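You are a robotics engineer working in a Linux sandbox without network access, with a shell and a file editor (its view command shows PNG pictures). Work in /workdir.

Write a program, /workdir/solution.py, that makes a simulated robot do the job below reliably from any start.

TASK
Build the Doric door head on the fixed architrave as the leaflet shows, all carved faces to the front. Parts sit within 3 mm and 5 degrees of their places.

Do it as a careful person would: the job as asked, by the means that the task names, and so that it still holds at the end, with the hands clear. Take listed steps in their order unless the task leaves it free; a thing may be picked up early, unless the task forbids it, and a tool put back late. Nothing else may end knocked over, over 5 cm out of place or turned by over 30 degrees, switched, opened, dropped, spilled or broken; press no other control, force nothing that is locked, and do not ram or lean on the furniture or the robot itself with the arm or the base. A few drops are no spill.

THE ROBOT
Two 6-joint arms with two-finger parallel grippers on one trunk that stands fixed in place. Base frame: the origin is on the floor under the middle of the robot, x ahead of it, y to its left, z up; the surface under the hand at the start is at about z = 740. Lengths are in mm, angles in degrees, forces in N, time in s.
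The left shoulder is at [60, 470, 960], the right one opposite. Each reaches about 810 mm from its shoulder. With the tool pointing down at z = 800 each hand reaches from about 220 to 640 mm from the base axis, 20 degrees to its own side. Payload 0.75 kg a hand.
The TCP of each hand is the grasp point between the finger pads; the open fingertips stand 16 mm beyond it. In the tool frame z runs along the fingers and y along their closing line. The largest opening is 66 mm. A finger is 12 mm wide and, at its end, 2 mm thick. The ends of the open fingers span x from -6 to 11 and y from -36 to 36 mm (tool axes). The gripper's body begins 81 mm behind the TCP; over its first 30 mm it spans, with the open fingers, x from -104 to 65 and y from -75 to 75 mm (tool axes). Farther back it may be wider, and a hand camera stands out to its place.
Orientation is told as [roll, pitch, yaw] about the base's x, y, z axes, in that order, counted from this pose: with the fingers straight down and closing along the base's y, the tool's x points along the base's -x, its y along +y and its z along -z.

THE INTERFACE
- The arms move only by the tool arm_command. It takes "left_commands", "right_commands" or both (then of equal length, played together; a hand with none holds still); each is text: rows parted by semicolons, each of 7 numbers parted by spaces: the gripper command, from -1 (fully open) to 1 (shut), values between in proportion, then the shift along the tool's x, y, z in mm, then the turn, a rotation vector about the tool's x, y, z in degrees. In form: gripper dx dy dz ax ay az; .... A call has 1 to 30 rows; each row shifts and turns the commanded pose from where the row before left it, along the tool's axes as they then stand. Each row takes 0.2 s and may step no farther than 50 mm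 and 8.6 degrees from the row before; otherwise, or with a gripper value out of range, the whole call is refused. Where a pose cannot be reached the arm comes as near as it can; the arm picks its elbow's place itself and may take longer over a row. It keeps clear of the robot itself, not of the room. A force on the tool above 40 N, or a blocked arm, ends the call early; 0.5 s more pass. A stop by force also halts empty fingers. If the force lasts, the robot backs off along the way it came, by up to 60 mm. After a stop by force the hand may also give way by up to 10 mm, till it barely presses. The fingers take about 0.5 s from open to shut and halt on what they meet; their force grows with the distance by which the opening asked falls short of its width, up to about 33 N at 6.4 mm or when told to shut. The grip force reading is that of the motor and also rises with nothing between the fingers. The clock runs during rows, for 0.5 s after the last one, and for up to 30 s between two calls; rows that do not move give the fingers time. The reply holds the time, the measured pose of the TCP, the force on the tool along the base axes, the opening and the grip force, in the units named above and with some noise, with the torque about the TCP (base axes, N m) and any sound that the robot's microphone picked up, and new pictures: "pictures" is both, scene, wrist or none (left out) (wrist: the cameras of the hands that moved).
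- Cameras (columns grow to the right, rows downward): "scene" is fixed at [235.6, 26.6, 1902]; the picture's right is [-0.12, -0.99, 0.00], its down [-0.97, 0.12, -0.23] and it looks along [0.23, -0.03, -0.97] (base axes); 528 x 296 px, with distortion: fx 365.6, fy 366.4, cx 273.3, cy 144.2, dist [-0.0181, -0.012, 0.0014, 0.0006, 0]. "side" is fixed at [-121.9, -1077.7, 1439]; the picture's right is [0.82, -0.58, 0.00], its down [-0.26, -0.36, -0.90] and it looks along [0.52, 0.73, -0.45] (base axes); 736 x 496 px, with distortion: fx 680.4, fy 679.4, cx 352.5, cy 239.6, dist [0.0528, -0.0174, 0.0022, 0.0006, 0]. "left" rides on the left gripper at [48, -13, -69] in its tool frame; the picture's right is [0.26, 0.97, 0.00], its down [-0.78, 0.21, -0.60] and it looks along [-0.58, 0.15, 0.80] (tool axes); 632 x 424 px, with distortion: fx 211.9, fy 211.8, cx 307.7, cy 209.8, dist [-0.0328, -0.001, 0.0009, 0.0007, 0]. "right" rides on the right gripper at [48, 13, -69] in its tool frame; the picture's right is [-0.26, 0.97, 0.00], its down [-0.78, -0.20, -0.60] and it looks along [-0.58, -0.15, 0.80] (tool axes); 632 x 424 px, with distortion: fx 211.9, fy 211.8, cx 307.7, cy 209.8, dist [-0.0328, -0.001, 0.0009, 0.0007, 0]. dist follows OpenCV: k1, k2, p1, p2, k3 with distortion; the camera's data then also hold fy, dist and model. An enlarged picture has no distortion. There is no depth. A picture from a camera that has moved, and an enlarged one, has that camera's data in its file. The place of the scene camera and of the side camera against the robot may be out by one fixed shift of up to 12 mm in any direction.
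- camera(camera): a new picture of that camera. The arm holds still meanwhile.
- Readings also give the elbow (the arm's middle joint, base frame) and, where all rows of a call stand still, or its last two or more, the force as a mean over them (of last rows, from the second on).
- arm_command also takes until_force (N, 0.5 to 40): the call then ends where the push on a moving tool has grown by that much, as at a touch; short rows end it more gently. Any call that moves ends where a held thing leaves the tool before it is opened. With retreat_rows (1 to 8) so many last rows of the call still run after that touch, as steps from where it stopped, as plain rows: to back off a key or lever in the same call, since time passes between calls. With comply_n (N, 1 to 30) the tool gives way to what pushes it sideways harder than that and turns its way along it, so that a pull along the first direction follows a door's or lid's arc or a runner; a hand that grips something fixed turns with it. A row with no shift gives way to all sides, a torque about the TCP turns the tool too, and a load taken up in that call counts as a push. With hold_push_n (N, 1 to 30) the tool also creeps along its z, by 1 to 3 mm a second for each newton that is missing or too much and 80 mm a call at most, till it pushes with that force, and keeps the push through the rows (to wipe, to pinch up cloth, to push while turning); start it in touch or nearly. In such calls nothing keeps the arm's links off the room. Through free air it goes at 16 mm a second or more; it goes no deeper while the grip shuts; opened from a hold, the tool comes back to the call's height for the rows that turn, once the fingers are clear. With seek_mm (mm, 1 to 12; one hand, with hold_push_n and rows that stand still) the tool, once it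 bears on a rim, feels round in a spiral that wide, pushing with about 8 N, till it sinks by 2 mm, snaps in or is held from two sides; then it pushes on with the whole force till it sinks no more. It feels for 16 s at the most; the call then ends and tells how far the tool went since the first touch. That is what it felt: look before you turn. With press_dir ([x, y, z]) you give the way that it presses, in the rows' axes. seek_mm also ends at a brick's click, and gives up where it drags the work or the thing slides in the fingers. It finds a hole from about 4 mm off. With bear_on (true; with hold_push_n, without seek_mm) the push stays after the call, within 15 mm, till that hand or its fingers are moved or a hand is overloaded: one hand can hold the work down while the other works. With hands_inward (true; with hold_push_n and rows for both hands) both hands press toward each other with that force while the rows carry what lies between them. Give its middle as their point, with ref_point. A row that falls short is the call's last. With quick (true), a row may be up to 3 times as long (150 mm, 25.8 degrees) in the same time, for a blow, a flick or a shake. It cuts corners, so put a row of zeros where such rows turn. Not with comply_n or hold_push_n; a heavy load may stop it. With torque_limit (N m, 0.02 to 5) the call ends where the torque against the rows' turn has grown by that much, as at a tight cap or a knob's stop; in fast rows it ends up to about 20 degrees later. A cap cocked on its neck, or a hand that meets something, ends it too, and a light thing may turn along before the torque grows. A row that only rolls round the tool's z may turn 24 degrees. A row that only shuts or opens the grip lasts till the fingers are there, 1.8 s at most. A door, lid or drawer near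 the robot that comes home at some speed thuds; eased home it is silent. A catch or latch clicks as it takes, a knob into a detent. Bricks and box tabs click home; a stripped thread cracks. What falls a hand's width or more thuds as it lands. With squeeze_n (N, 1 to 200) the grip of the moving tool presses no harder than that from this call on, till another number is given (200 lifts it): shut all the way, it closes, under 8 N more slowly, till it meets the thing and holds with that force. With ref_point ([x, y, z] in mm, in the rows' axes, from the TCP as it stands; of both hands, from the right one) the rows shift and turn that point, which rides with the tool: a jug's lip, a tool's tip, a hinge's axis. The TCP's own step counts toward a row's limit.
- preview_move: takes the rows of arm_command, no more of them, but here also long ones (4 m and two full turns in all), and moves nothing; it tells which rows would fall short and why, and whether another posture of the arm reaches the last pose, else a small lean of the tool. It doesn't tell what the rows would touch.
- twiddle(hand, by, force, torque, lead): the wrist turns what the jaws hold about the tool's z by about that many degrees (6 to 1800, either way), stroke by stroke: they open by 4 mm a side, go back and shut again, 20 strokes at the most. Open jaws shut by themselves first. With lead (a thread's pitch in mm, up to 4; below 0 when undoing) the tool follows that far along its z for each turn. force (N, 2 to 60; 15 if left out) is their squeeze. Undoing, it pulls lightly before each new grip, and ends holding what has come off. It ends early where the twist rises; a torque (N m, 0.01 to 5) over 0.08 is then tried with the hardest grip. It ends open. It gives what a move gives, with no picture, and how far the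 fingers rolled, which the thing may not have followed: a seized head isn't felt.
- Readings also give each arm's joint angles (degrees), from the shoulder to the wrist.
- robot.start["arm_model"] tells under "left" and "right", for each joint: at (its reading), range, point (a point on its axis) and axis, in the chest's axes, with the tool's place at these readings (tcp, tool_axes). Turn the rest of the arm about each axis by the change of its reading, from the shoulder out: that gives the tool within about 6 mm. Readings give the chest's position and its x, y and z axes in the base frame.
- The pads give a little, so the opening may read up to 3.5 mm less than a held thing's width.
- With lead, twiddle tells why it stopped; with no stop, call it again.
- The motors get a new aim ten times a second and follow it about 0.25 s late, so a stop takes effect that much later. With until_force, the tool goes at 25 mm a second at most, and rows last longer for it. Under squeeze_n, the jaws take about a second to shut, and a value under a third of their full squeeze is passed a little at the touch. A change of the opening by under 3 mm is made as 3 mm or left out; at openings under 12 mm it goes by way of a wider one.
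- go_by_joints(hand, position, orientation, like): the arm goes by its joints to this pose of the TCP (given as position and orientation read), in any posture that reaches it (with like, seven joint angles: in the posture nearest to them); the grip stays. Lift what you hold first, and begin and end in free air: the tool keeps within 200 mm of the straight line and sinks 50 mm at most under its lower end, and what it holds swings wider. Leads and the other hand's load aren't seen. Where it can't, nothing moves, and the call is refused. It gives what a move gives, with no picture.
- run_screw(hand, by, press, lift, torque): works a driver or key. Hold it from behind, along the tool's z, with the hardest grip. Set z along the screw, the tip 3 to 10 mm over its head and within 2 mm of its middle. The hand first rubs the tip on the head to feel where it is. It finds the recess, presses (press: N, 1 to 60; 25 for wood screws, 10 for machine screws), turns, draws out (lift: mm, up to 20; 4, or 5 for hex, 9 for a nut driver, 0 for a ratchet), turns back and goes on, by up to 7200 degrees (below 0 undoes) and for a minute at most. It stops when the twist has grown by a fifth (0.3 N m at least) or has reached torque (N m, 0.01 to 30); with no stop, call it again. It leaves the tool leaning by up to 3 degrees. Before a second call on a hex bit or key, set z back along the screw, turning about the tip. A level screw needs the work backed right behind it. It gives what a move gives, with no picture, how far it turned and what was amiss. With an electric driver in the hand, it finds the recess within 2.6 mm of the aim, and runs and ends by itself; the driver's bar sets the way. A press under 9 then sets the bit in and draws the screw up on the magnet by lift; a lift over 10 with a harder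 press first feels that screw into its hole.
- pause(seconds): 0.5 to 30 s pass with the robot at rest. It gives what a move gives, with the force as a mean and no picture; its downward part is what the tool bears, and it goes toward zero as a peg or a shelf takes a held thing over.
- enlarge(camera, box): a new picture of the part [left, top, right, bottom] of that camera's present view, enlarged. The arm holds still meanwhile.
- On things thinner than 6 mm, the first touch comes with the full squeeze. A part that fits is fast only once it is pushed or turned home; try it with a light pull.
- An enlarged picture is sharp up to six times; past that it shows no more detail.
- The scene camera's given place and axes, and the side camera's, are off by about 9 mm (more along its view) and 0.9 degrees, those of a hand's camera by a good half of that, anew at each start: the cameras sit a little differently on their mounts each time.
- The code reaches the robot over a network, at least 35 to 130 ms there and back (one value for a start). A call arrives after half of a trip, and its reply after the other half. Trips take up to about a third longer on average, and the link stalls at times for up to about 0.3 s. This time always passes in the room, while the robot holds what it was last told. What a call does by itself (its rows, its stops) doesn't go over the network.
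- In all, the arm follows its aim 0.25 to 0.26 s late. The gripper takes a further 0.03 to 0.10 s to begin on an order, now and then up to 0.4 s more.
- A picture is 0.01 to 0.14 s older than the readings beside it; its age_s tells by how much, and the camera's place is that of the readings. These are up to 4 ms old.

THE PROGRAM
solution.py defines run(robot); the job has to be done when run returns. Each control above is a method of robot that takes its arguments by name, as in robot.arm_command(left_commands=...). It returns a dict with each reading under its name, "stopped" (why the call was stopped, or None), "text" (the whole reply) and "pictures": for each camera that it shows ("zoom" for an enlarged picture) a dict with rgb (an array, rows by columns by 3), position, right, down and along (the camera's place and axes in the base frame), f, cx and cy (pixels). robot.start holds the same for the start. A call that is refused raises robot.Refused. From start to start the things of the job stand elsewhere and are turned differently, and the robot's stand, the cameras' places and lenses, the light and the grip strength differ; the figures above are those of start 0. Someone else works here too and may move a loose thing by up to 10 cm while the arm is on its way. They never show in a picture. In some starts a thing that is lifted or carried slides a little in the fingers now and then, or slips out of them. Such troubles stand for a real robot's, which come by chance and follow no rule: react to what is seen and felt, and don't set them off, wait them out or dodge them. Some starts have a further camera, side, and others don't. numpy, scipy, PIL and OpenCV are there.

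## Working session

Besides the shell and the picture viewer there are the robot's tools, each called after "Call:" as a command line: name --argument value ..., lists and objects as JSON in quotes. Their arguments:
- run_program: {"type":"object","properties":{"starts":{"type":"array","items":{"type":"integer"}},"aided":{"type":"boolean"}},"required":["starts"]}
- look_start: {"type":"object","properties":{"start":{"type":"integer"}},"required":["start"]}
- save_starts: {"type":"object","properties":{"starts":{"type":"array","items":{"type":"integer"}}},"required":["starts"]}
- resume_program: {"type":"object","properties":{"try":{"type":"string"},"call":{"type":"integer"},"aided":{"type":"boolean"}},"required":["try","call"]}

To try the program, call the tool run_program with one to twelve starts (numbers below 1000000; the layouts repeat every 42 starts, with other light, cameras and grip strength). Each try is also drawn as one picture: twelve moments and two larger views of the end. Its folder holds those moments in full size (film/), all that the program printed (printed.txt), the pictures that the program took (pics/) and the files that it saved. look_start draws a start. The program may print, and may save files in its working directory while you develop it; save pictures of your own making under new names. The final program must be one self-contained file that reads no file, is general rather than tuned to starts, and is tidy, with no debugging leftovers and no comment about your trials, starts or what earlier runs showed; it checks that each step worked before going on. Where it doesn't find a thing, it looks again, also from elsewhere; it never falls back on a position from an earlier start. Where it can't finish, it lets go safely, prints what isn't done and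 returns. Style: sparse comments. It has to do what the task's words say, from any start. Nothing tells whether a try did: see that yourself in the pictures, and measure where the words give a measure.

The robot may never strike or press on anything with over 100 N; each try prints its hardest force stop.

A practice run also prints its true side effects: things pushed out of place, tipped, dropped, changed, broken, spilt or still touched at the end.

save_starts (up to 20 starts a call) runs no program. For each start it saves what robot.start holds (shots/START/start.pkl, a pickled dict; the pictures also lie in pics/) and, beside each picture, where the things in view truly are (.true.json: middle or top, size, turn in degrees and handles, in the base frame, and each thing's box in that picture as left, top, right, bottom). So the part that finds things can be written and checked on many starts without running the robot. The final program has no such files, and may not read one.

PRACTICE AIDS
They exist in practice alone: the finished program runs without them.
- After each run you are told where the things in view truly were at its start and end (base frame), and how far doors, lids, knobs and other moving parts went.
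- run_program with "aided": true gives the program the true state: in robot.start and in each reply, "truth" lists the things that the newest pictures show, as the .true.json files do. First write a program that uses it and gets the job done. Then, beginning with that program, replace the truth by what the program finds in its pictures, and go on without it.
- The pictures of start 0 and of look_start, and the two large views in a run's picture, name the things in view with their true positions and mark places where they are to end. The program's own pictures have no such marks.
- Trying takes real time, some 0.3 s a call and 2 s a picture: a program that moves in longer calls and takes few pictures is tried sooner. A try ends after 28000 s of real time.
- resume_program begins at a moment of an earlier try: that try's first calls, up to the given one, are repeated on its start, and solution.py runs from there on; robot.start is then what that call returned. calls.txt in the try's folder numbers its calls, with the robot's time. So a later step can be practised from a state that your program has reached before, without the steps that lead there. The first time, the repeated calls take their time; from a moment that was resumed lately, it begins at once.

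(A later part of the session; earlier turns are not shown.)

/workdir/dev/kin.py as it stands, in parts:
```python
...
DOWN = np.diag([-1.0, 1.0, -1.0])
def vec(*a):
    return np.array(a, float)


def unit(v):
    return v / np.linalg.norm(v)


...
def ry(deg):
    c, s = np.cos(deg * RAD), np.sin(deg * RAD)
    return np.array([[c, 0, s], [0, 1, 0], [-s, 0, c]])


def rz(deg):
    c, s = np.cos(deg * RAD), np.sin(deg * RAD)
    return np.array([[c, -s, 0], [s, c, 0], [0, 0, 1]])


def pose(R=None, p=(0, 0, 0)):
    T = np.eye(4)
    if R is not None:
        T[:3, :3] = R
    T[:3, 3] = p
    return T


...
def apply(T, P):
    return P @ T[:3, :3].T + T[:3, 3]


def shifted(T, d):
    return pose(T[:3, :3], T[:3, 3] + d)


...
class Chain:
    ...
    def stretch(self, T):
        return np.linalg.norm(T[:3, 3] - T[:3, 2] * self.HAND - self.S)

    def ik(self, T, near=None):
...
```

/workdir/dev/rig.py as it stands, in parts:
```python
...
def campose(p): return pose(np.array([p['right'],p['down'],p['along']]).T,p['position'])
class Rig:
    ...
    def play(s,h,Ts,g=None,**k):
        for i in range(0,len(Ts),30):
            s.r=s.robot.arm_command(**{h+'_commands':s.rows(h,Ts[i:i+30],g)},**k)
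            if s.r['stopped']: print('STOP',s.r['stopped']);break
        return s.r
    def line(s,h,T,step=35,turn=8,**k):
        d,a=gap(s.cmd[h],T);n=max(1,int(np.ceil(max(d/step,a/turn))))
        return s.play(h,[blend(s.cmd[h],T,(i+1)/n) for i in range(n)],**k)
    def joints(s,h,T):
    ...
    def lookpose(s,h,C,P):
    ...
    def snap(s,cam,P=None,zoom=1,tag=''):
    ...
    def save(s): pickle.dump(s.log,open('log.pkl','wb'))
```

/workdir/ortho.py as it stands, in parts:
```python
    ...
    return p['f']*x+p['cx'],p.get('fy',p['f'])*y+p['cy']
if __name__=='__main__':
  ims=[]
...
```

```bash
cd /workdir; ls runs; cat runs/005*/printed.txt runs/006*/printed.txt
```

```text
002_start0
003_start1
004_start0
005_start0
005_start1
tri [300, -400, 900] [ 359.7  -421.79  842.8 ] [  2.6  -13.49 -11.71] [ 10.94  -0.55 138.78  -5.77  28.42  27.1 ] [10.9, -0.9, 0.0, 138.1, -3.9, 29.0, 25.3] (np.float64(6.103599387303118), np.float64(0.9861263809468426))
tri [410, -470, 960] [ 413.1  -458.49  875.33] [13.52 26.55 53.95] [  6.99  26.41  94.25  -9.1   87.63 -41.08] [7.1, 26.3, 0.0, 93.8, -8.5, 87.9, -41.7] (np.float64(3.8853399433378697), np.float64(0.9593046669554041))
tri [370, -570, 890] [ 394.61 -507.25  837.4 ] [ -0.65 -17.03  79.87] [ -16.34   12.42  122.47   22.91   48.67 -111.89] [-16.2, 12.6, 0.0, 122.0, 24.0, 49.2, -112.5] (np.float64(4.561855875921484), np.float64(0.9808834514401225))
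tri [520, -540, 930] [ 477.24 -500.02  867.68] [  1.47  -8.44 147.37] [  -5.33   25.14   92.88    2.71   70.18 -153.91] [-5.3, 25.0, 0.0, 92.8, 3.5, 70.3, -154.2] (np.float64(3.39082101506337), np.float64(0.71186252997795))
pan [560, -480, 920] [ 611.74 -458.87  855.29] [-0.65 -5.55 35.87] [  0.18  42.64  64.01   2.91  68.48 -36.61] [0.2, 42.6, 0.0, 63.9, 3.6, 68.6, -37.0] (np.float64(2.44939085665921), np.float64(0.6390326264749363))
pan [650, -440, 940] [ 666.25 -437.51  856.09] [ -3.17  36.43 107.52] [ 14.23  56.63  44.6  -37.38  75.88 -85.84] [14.4, 56.5, 0.0, 43.9, -36.3, 76.3, -86.5] (np.float64(5.34292725160015), np.float64(1.0526579938332072))
pan [620, -560, 880] [ 648.96 -498.79  827.79] [ -1.55 -17.19  76.86] [ -8.48  56.09  45.26  17.51  76.23 -88.94] [-8.3, 56.6, 0.0, 44.1, 18.0, 76.9, -88.8] (np.float64(4.103930169233371), np.float64(0.6326455282711269))
den [365, -205, 875] [ 367.82 -208.24  789.61] [ 6.61 33.82 36.71] [37.03 47.63 75.37  6.78 90.78  0.36] [37.2, 47.1, 0.0, 75.1, 7.1, 91.1, 0.4] (np.float64(5.827310614097453), np.float64(0.5754843062854117))
den [290, -150, 850] [ 338.64 -184.95  788.98] [ -7.12  -7.39 -15.22] [ 50.46  28.32 106.14 -12.66  49.75  74.7 ] [50.5, 27.6, 0.0, 105.4, -12.2, 50.6, 74.3] (np.float64(8.722903711642731), np.float64(0.6204557980793378))
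den [450, -130, 870] [ 409.95 -170.63  806.32] [  -6.05   -4.99 -114.4 ] [ 39.16  37.43  84.26   3.52  65.51 152.17] [39.3, 37.1, 0.0, 83.4, 3.5, 66.2, 152.2] (np.float64(7.08432516772201), np.float64(0.34940281976082643))
arc [440, -200, 900] [ 502.1  -190.27  842.04] [  1.9  -12.69  18.14] [32.84 33.2  84.92 -1.8  49.14 15.52] [33.0, 32.8, 0.0, 84.6, -1.3, 49.6, 15.3] (np.float64(5.743661961575183), np.float64(0.5349323991801024))
arc [550, -190, 930] [ 562.93 -182.61  845.8 ] [ 20.19  28.88 -27.05] [18.51 58.63 41.94 34.55 85.35 46.09] [18.5, 59.7, 0.0, 39.3, 34.8, 86.8, 46.7] (np.float64(4.364154723995158), np.float64(0.3595069170084388))
arc [430, 110, 890] [496.37 119.36 837.7 ] [  1.61 -16.5   -4.85] [-42.81  40.85  72.44  13.84  55.35 -44.95] [43.0, 40.4, 0.0, 71.9, -13.5, 55.9, 44.8] (np.float64(6.772569360317185), np.float64(0.41100181861315777))
arc [550, 140, 930] [562.83 133.35 846.22] [-20.71  29.43  30.8 ] [-22.77  62.51  34.45 -35.69  83.67 -54.8 ] [22.8, 63.5, 0.0, 31.9, 35.7, 84.8, 55.6] (np.float64(4.119122426489756), np.float64(0.09090393128579706))
band [430, 250, 910] [434.28 260.18 825.7 ] [-2.82 30.73  7.06] [-21.58  42.42  76.22 -16.74  87.75 -24.8 ] [21.6, 42.2, 0.0, 75.6, 17.1, 88.0, 24.9] (np.float64(5.827296929461005), np.float64(0.7461315505428433))
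band [380, 150, 870] [409.42 208.71 815.99] [  6.65 -13.6   44.82] [-43.04  32.11  93.21  15.64  61.91 -96.92] [43.0, 31.7, 0.0, 92.3, -15.2, 62.7, 96.5] (np.float64(8.069037731843991), np.float64(0.5714617730518761))
band [310, 270, 870] [375.15 268.85 815.39] [ -9.08 -15.8   -2.71] [-32.44  12.68 128.7   -0.61  20.46 -27.93] [32.5, 12.1, 0.0, 128.2, 1.2, 21.0, 27.3] (np.float64(6.5225421996915856), np.float64(0.6749962947394613))
cor [470, 300, 900] [511.42 325.8  830.38] [ 2.58  1.44 12.67] [-18.33  34.49  84.09   1.64  64.   -31.72] [18.3, 33.9, 0.0, 83.7, -0.8, 64.5, 31.0] (np.float64(7.056768635772656), np.float64(0.9124386198855897))
cor [540, 360, 920] [548.68 357.48 835.46] [-11.56  28.15  -9.17] [ -8.51  63.1   33.46 -12.08 111.27  -3.85] [8.6, 63.4, 0.0, 32.7, 12.7, 111.8, 4.0] (np.float64(2.697115260357601), np.float64(0.5738752831369262))
cor [450, 430, 860] [504.61 393.26 806.18] [  7.4  -13.52 -53.26] [ -7.9   25.35 108.2   -8.1   31.92  50.82] [7.9, 24.8, 0.0, 108.0, 9.3, 32.2, -51.9] (np.float64(5.626192855491947), np.float64(0.8957134418501547))
crown [290, 440, 850] [353.17 445.92 793.4 ] [  0.04 -12.97  -6.51] [ -4.4    7.97 142.4   -1.51  16.67   3.5 ] [4.3, 7.5, 0.0, 141.6, 3.7, 17.6, -5.7] (np.float64(6.170477975466974), np.float64(0.7195128113874427))
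crown [340, 350, 880] [368.94 398.98 816.82] [ 3.94 -5.46 41.28] [-17.17  11.91 126.97  10.05  42.07 -66.16] [17.1, 11.2, 0.0, 126.5, -9.0, 42.3, 65.4] (np.float64(6.430501284253567), np.float64(1.15932087269842))
crown [380, 560, 870] [390.55 502.82 807.97] [ -1.62  -8.08 -90.49] [ 10.25  16.6  121.93 -10.81  45.11 108.74] [-10.2, 16.6, 0.0, 121.5, 11.9, 45.4, -109.4] (np.float64(4.22754328524034), np.float64(0.9279295015437656))
time 1798258268.3724792 1798258432.0714006
parallel test 1798258270.9521365 1798258275.3559506cat: 'runs/006*/printed.txt': No such file or directory
```

```bash
cd /workdir; cat > dev/show.py <<'E'
import sys,pickle,numpy as np,cv2
from PIL import Image
def show(ims,out='/workdir/v/a.png',cols=3,scale=1,labels=None):
    w=max(i.shape[1] for i in ims);h=max(i.shape[0] for i in ims);rows=(len(ims)+cols-1)//cols
    M=np.zeros((h*rows,w*cols,3),np.uint8)
    for k,i in enumerate(ims):
        i=np.ascontiguousarray(i).copy()
        if labels: cv2.putText(i,str(labels[k]),(5,18),0,0.55,(255,255,0),2)
        M[(k//cols)*h:(k//cols)*h+i.shape[0],(k%cols)*w:(k%cols)*w+i.shape[1]]=i
    if scale!=1: M=cv2.resize(M,None,fx=scale,fy=scale,interpolation=cv2.INTER_CUBIC if scale>1 else cv2.INTER_AREA)
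    Image.fromarray(M).save(out)
if __name__=='__main__':
    L=pickle.load(open(sys.argv[1],'rb'));idx=eval(sys.argv[2])
    show([L[i]['pic']['rgb'] for i in idx],sys.argv[3],int(sys.argv[4]),float(sys.argv[5]),[f"{i} {L[i]['tag']}" for i in idx])
E
python3 dev/show.py runs/005_start0/log.pkl "range(1,19,2)" v/a.png 3 1; python3 dev/show.py runs/005_start0/log.pkl "range(19,37,2)" v/b.png 3 1;  python3 dev/show.py runs/005_start0/log.pkl "[37,39,41,43,45,0,2,14,20]" v/c.png 3 1
```

```text
(no output)
```

View /workdir/v/a.png

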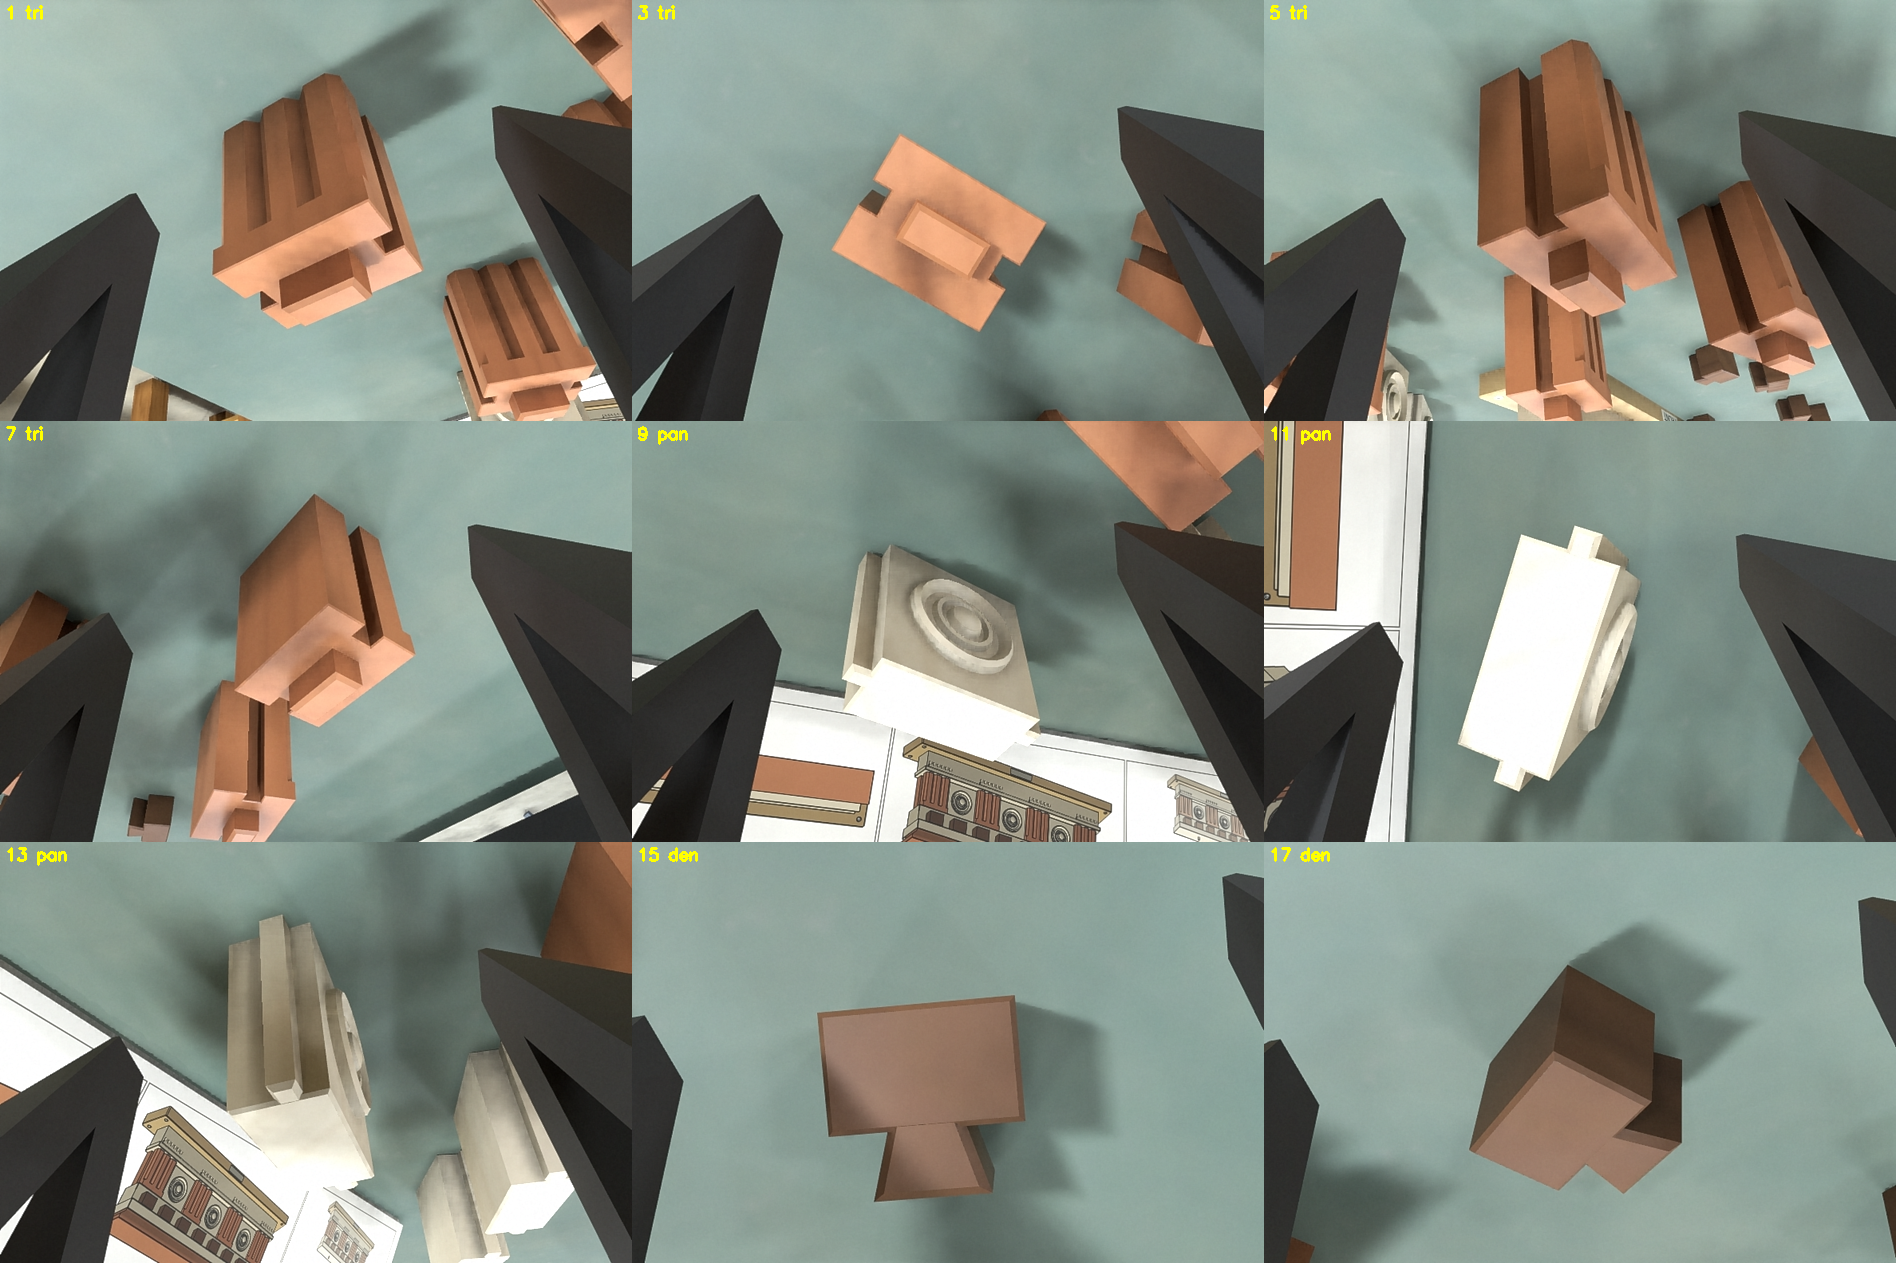

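View /workdir/v/b.png

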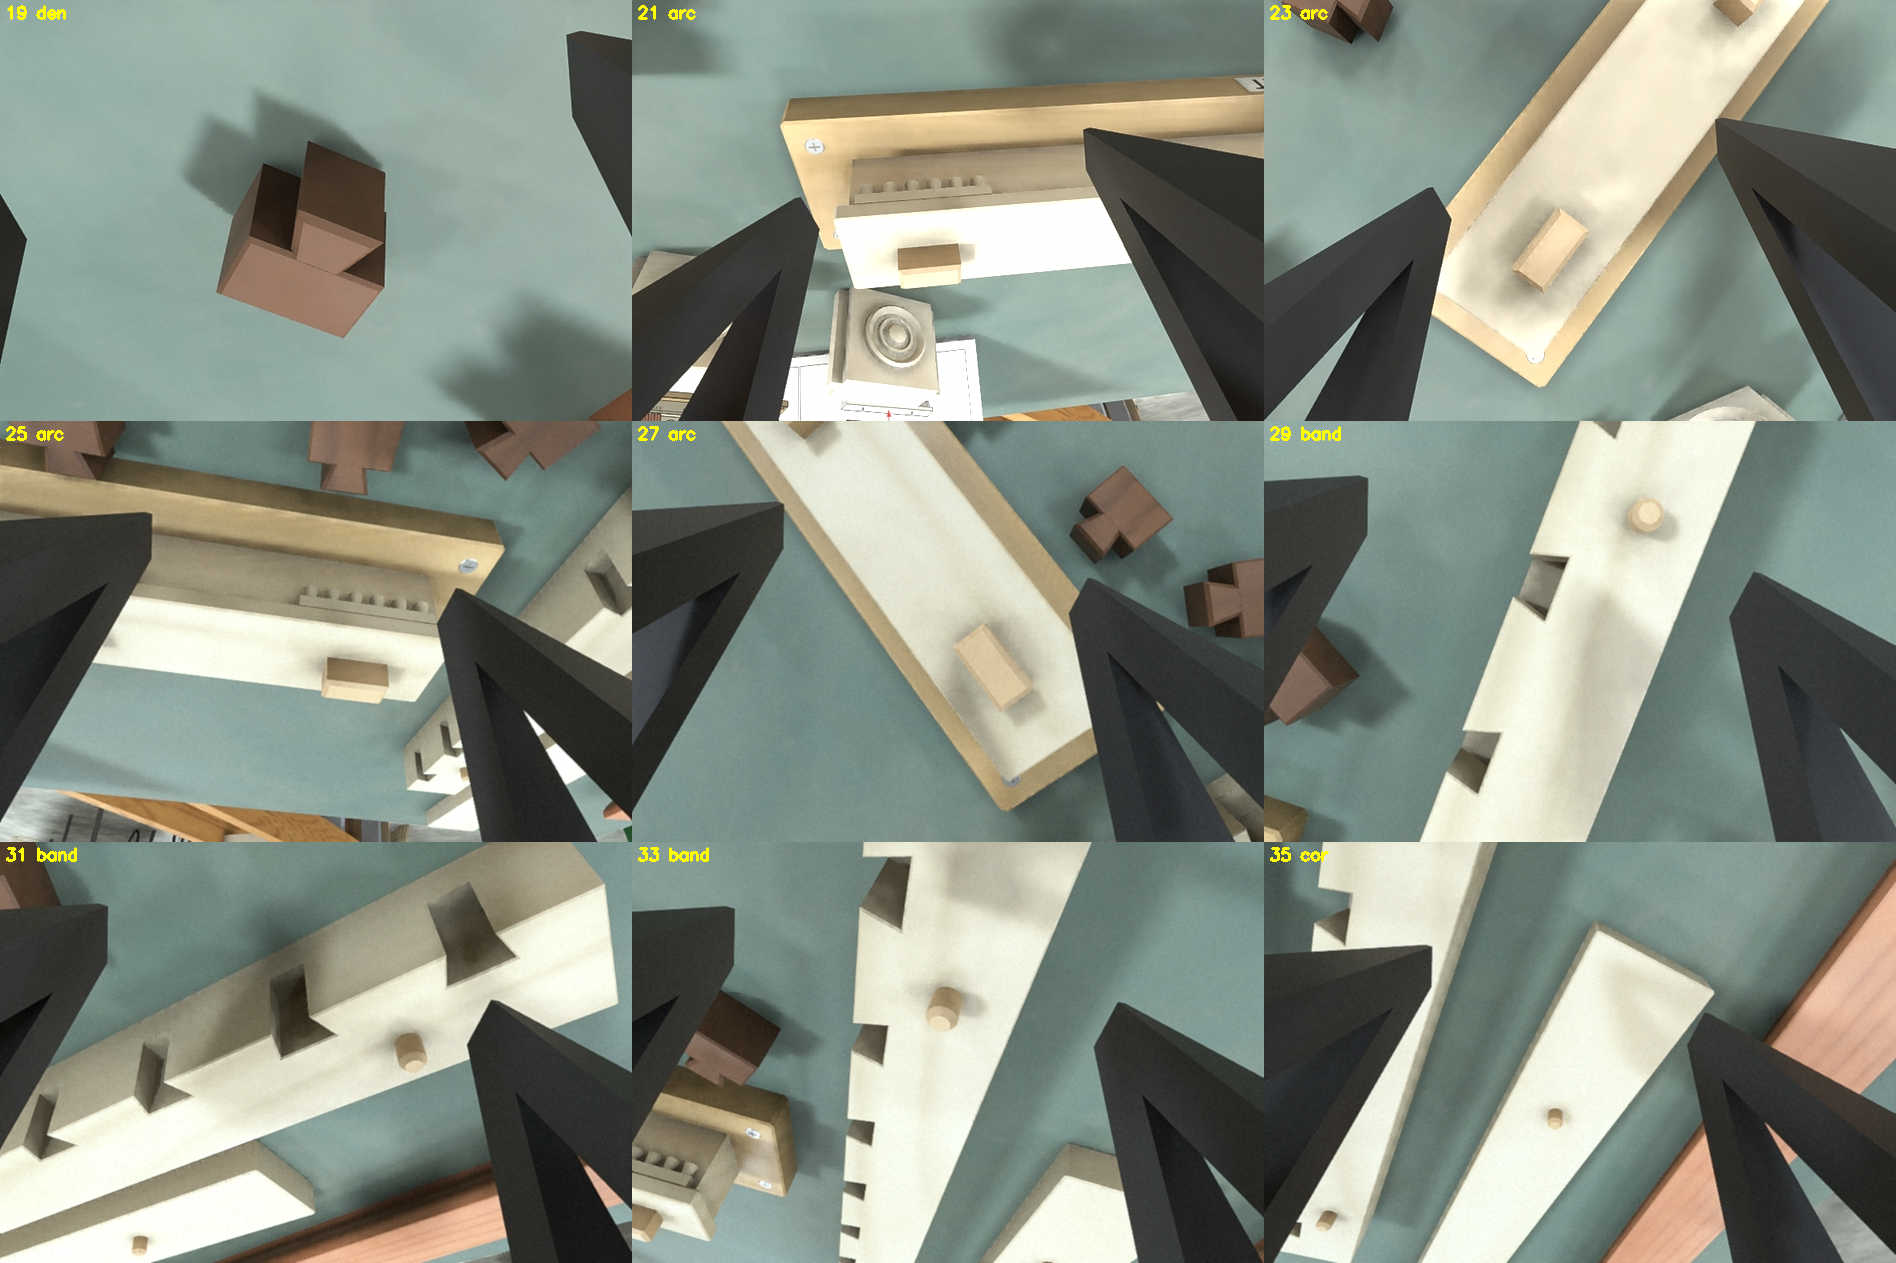

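View /workdir/v/c.png

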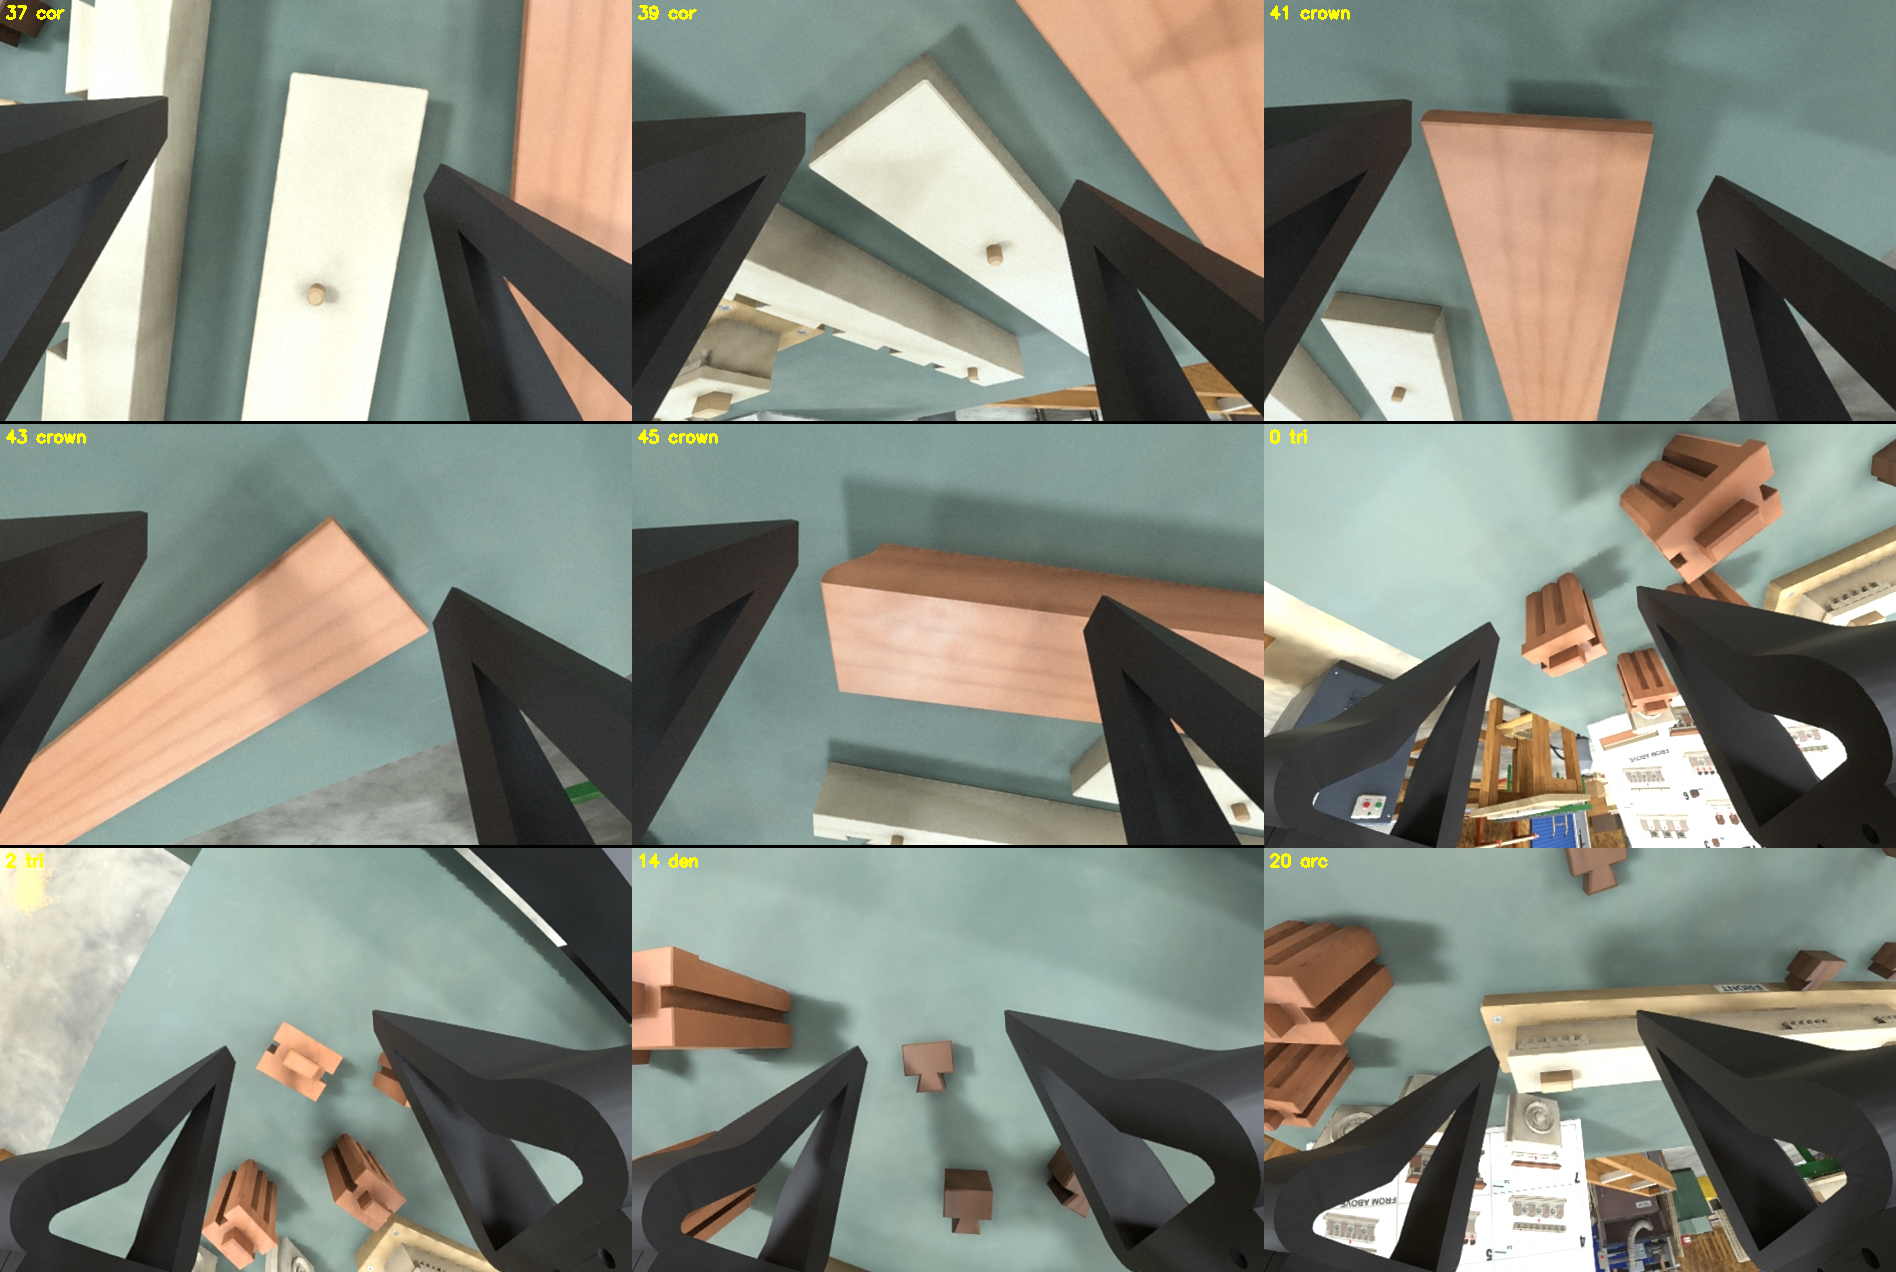

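```bash
cd /workdir
cat > solution.py <<'E'
import sys;sys.path.insert(0,'/workdir/dev')
from rig import *
def run(robot):
    g=Rig(robot);t0=time.time()
    side=campose(robot.start['pictures']['side'])
    P=vec(420,-330,1000);d=unit(side[:3,3]-P);h=unit(d*[1,1,0]);z=unit(np.cross(np.cross(d,[0,0,-1.]),d))
    for name,x in(('x',d),('y',np.cross(z,d))):
        T=pose(np.array([x,np.cross(z,x),z]).T,P);print(g.ch['right'].ik(T),g.ch['right'].stretch(T))
        g.joints('right',T)
        for gr in(-1,1):
            g.play('right',[T]*4,gr);print(g.r['right_finger_gap'],g.r['right_gripper_force'])
            g.snap('side',P-z*90,2,'grip'+name);g.snap('side',P-z*45,4,'grip'+name)
    for gr in np.linspace(1,-1,9):
        g.play('right',[T]*4,gr);print(gr,g.r['right_finger_gap']);g.snap('right',tag='fing')
    L=g.lookpose('left',[330,60,830],[420,-60,900]);print(L)
    T=pose(rz(90)@DOWN,[420,-445,880]);g.joints('right',T);g.line('right',shifted(T,[0,0,-85]),step=20)
    g.snap('right',tag='pre');g.play('right',[g.cmd['right']]*5,1);print('gap',g.r['right_finger_gap'],g.r['right_gripper_force'],g.r['right_position'])
    g.snap('right',tag='held');g.line('right',shifted(T,[0,0,40]));print('gap',g.r['right_finger_gap'],g.r['right_wrist_force'])
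    P=vec(400,-250,1050)
    T=pose(rz(-90)@ry(-100)@DOWN,P)
    print(g.ch['right'].ik(T),g.ch['right'].stretch(T))
    T=pose(rz(10)@ry(-125)@rz(90)@DOWN,[520,-250,1150]);print(g.ch['right'].ik(T),g.ch['right'].stretch(T))
    g.joints('right',T);g.snap('right',tag='held');g.snap('scene',T[:3,3],6,'under')
    T=pose(rz(60)@ry(-90)@rz(90)@DOWN,[380,-90,950]);print(g.ch['right'].ik(T),g.ch['right'].stretch(T))
    g.joints('right',T);Q=apply(T,vec(0,0,52))
    for off in([0,0,150],[40,20,150],[-40,-30,150]):
        C=apply(T,vec(0,0,52)+off);L=g.lookpose('left',C,Q)
        if L is None: print('no');continue
        g.joints('left',L);g.snap('left',Q,2.5,'under')
    g.save()
E
python3 - <<'E'
import sys;sys.path.insert(0,'/workdir/dev')
from rig import *
import pickle
class R: start=pickle.load(open('/workdir/shots/0/start.pkl','rb'))
g=Rig(R)
T=pose(rz(60)@ry(-90)@rz(90)@DOWN,[380,-90,950]);print(g.ch['right'].ik(T),g.ch['right'].stretch(T));Q=apply(T,vec(0,0,52))
for off in([0,0,150],[40,20,150],[-40,-30,150]):
    C=apply(T,vec(0,0,52)+off);L=g.lookpose('left',C,Q);print(C,None if L is None else g.ch['left'].ik(L))
E
```

```text
[ 43.24  21.49 131.45 161.32  64.18  98.38] 302.3866439127697
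[481.    84.94 950.  ] [-34.7   56.69  35.11 -54.1   92.17  94.03]
[515.64  64.94 930.  ] [-32.59  55.9   43.67 -64.12  83.77 137.2 ]
[446.36 104.94 980.  ] [-37.75  36.14  64.93 -43.38  69.84  91.3 ]
```

```bash
cd /workdir; python3 - <<'E'
s=open('solution.py').read()
a=s.index("    P=vec(400,-250,1050)");b=s.index("    g.joints('right',T);Q=")
s=s[:a]+"    T=pose(rz(90)@ry(-90)@rz(-90)@DOWN,[450,-80,960]);print(g.ch['right'].ik(T),g.ch['right'].stretch(T))\n"+s[b:]
s=s.replace("g.joints('right',T);Q=","g.joints('right',pose(rz(90)@DOWN,[420,-300,960]));g.joints('right',T);g.snap('right',tag='held');Q=").replace("rz(-90)@DOWN,[450","rz(0)@DOWN,[450")
open('solution.py','w').write(s)
import sys;sys.path.insert(0,'/workdir/dev')
from rig import *
import pickle
class R: start=pickle.load(open('/workdir/shots/0/start.pkl','rb'))
g=Rig(R)
T=pose(rz(90)@ry(-90)@rz(0)@DOWN,[450,-80,960]);print(g.ch['right'].ik(T),g.ch['right'].stretch(T),g.ch['right'].ik(pose(rz(90)@DOWN,[420,-300,960])));Q=apply(T,vec(0,0,52))
for off in([0,0,150],[40,20,150],[-40,-30,150]):
    C=apply(T,vec(0,0,52)+off);L=g.lookpose('left',C,Q);print(C,None if L is None else g.ch['left'].ik(L))
E
```

```text
[  26.01   34.97   99.84  108.98   71.87 -137.87] 433.9517139037476 [ 25.28   9.88  96.69   0.    73.43 -64.72]
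[450. 122. 960.] [-34.03  31.41  79.67 -59.61  54.66  98.01]
[430. 122. 920.] [-33.29  30.05  95.88 -91.81  48.79 126.56]
[ 480.  122. 1000.] [-34.91  40.15  53.38 -38.17  76.32  83.38]
```

Call:
run_program --starts '[0]' --aided true

```text
start 0: the program ran to its end; ended at 68 s after 49 calls; force stops 0; side effects: head triglyph1 is still touched; picture: runs/006_start0/film.png
truly, at the start (base frame, mm): grooved triglyph middle [380.0, -336.0, 779.0], turned -71.0 degrees; grooved triglyph middle [420.0, -445.0, 779.0], turned -90.0 degrees; grooved triglyph middle [492.0, -330.0, 779.0], turned -100.0 degrees; grooved triglyph middle [573.0, -412.0, 779.0], turned -114.0 degrees; rosette panel middle [695.0, -222.0, 773.0], turned -124.0 degrees; rosette panel middle [640.0, -319.0, 773.0], turned -115.0 degrees; rosette panel middle [682.0, -431.0, 773.0], turned -105.0 degrees; slotted dentil band middle [557.0, 266.0, 762.0], turned -1.0 degrees; dovetailed dentil middle [486.0, 187.0, 751.0], turned -120.0 degrees; dovetailed dentil middle [398.0, 104.0, 751.0], turned -102.0 degrees; dovetailed dentil middle [502.0, 134.0, 751.0], turned -88.0 degrees; dovetailed dentil middle [513.0, 39.0, 751.0], turned -90.0 degrees; dovetailed dentil middle [414.0, 43.0, 751.0], turned -108.0 degrees; dovetailed dentil middle [412.0, -102.0, 751.0], turned -102.0 degrees; dovetailed dentil middle [446.0, -163.0, 751.0], turned -74.0 degrees; dovetailed dentil middle [372.0, -209.0, 751.0], turned -67.0 degrees
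truly, at the end (base frame, mm): grooved triglyph middle [380.0, -336.0, 779.0], turned -71.0 degrees; grooved triglyph middle [455.0, -65.0, 962.0], turned -170.0 degrees; grooved triglyph middle [492.0, -330.0, 779.0], turned -100.0 degrees; grooved triglyph middle [573.0, -412.0, 779.0], turned -114.0 degrees; rosette panel middle [695.0, -222.0, 773.0], turned -124.0 degrees; rosette panel middle [640.0, -319.0, 773.0], turned -115.0 degrees; rosette panel middle [682.0, -431.0, 773.0], turned -105.0 degrees; slotted dentil band middle [557.0, 266.0, 762.0], turned -1.0 degrees; dovetailed dentil middle [486.0, 187.0, 751.0], turned -120.0 degrees; dovetailed dentil middle [398.0, 104.0, 751.0], turned -102.0 degrees; dovetailed dentil middle [502.0, 134.0, 751.0], turned -88.0 degrees; dovetailed dentil middle [513.0, 39.0, 751.0], turned -90.0 degrees; dovetailed dentil middle [414.0, 43.0, 751.0], turned -108.0 degrees; dovetailed dentil middle [412.0, -102.0, 751.0], turned -102.0 degrees; dovetailed dentil middle [446.0, -163.0, 751.0], turned -74.0 degrees; dovetailed dentil middle [372.0, -209.0, 751.0], turned -67.0 degrees
[ 27.04  20.92  76.45 -11.67 105.28 -27.85] 510.6622317111395
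65.9 0.1
0.0 26.2
[ 27.04  20.92  76.45 -11.67 105.28  62.15] 510.6622317111395
65.9 0.1
0.0 25.9
1.0 0.0
0.75 7.9
0.5 15.8
0.25 24.8
0.0 33.1
-0.25 41.0
-0.5 49.0
-0.75 58.0
-1.0 65.9
None
gap 39.6 33.1 [421.8, -441.6, 797.3]
gap 39.6 [0.6, 1.0, -5.2]
[  26.01   34.97   99.84  108.98   71.87 -137.87] 433.9517139037476
```

```bash
cd /workdir; python3 dev/show.py runs/006_start0/log.pkl "[0,1,2,4,5,6]" v/a.png 3 0.9; python3 dev/show.py runs/006_start0/log.pkl "[8,12,17,18,19,20,21,22]" v/b.png 3 1
```

```text
(no output)
```

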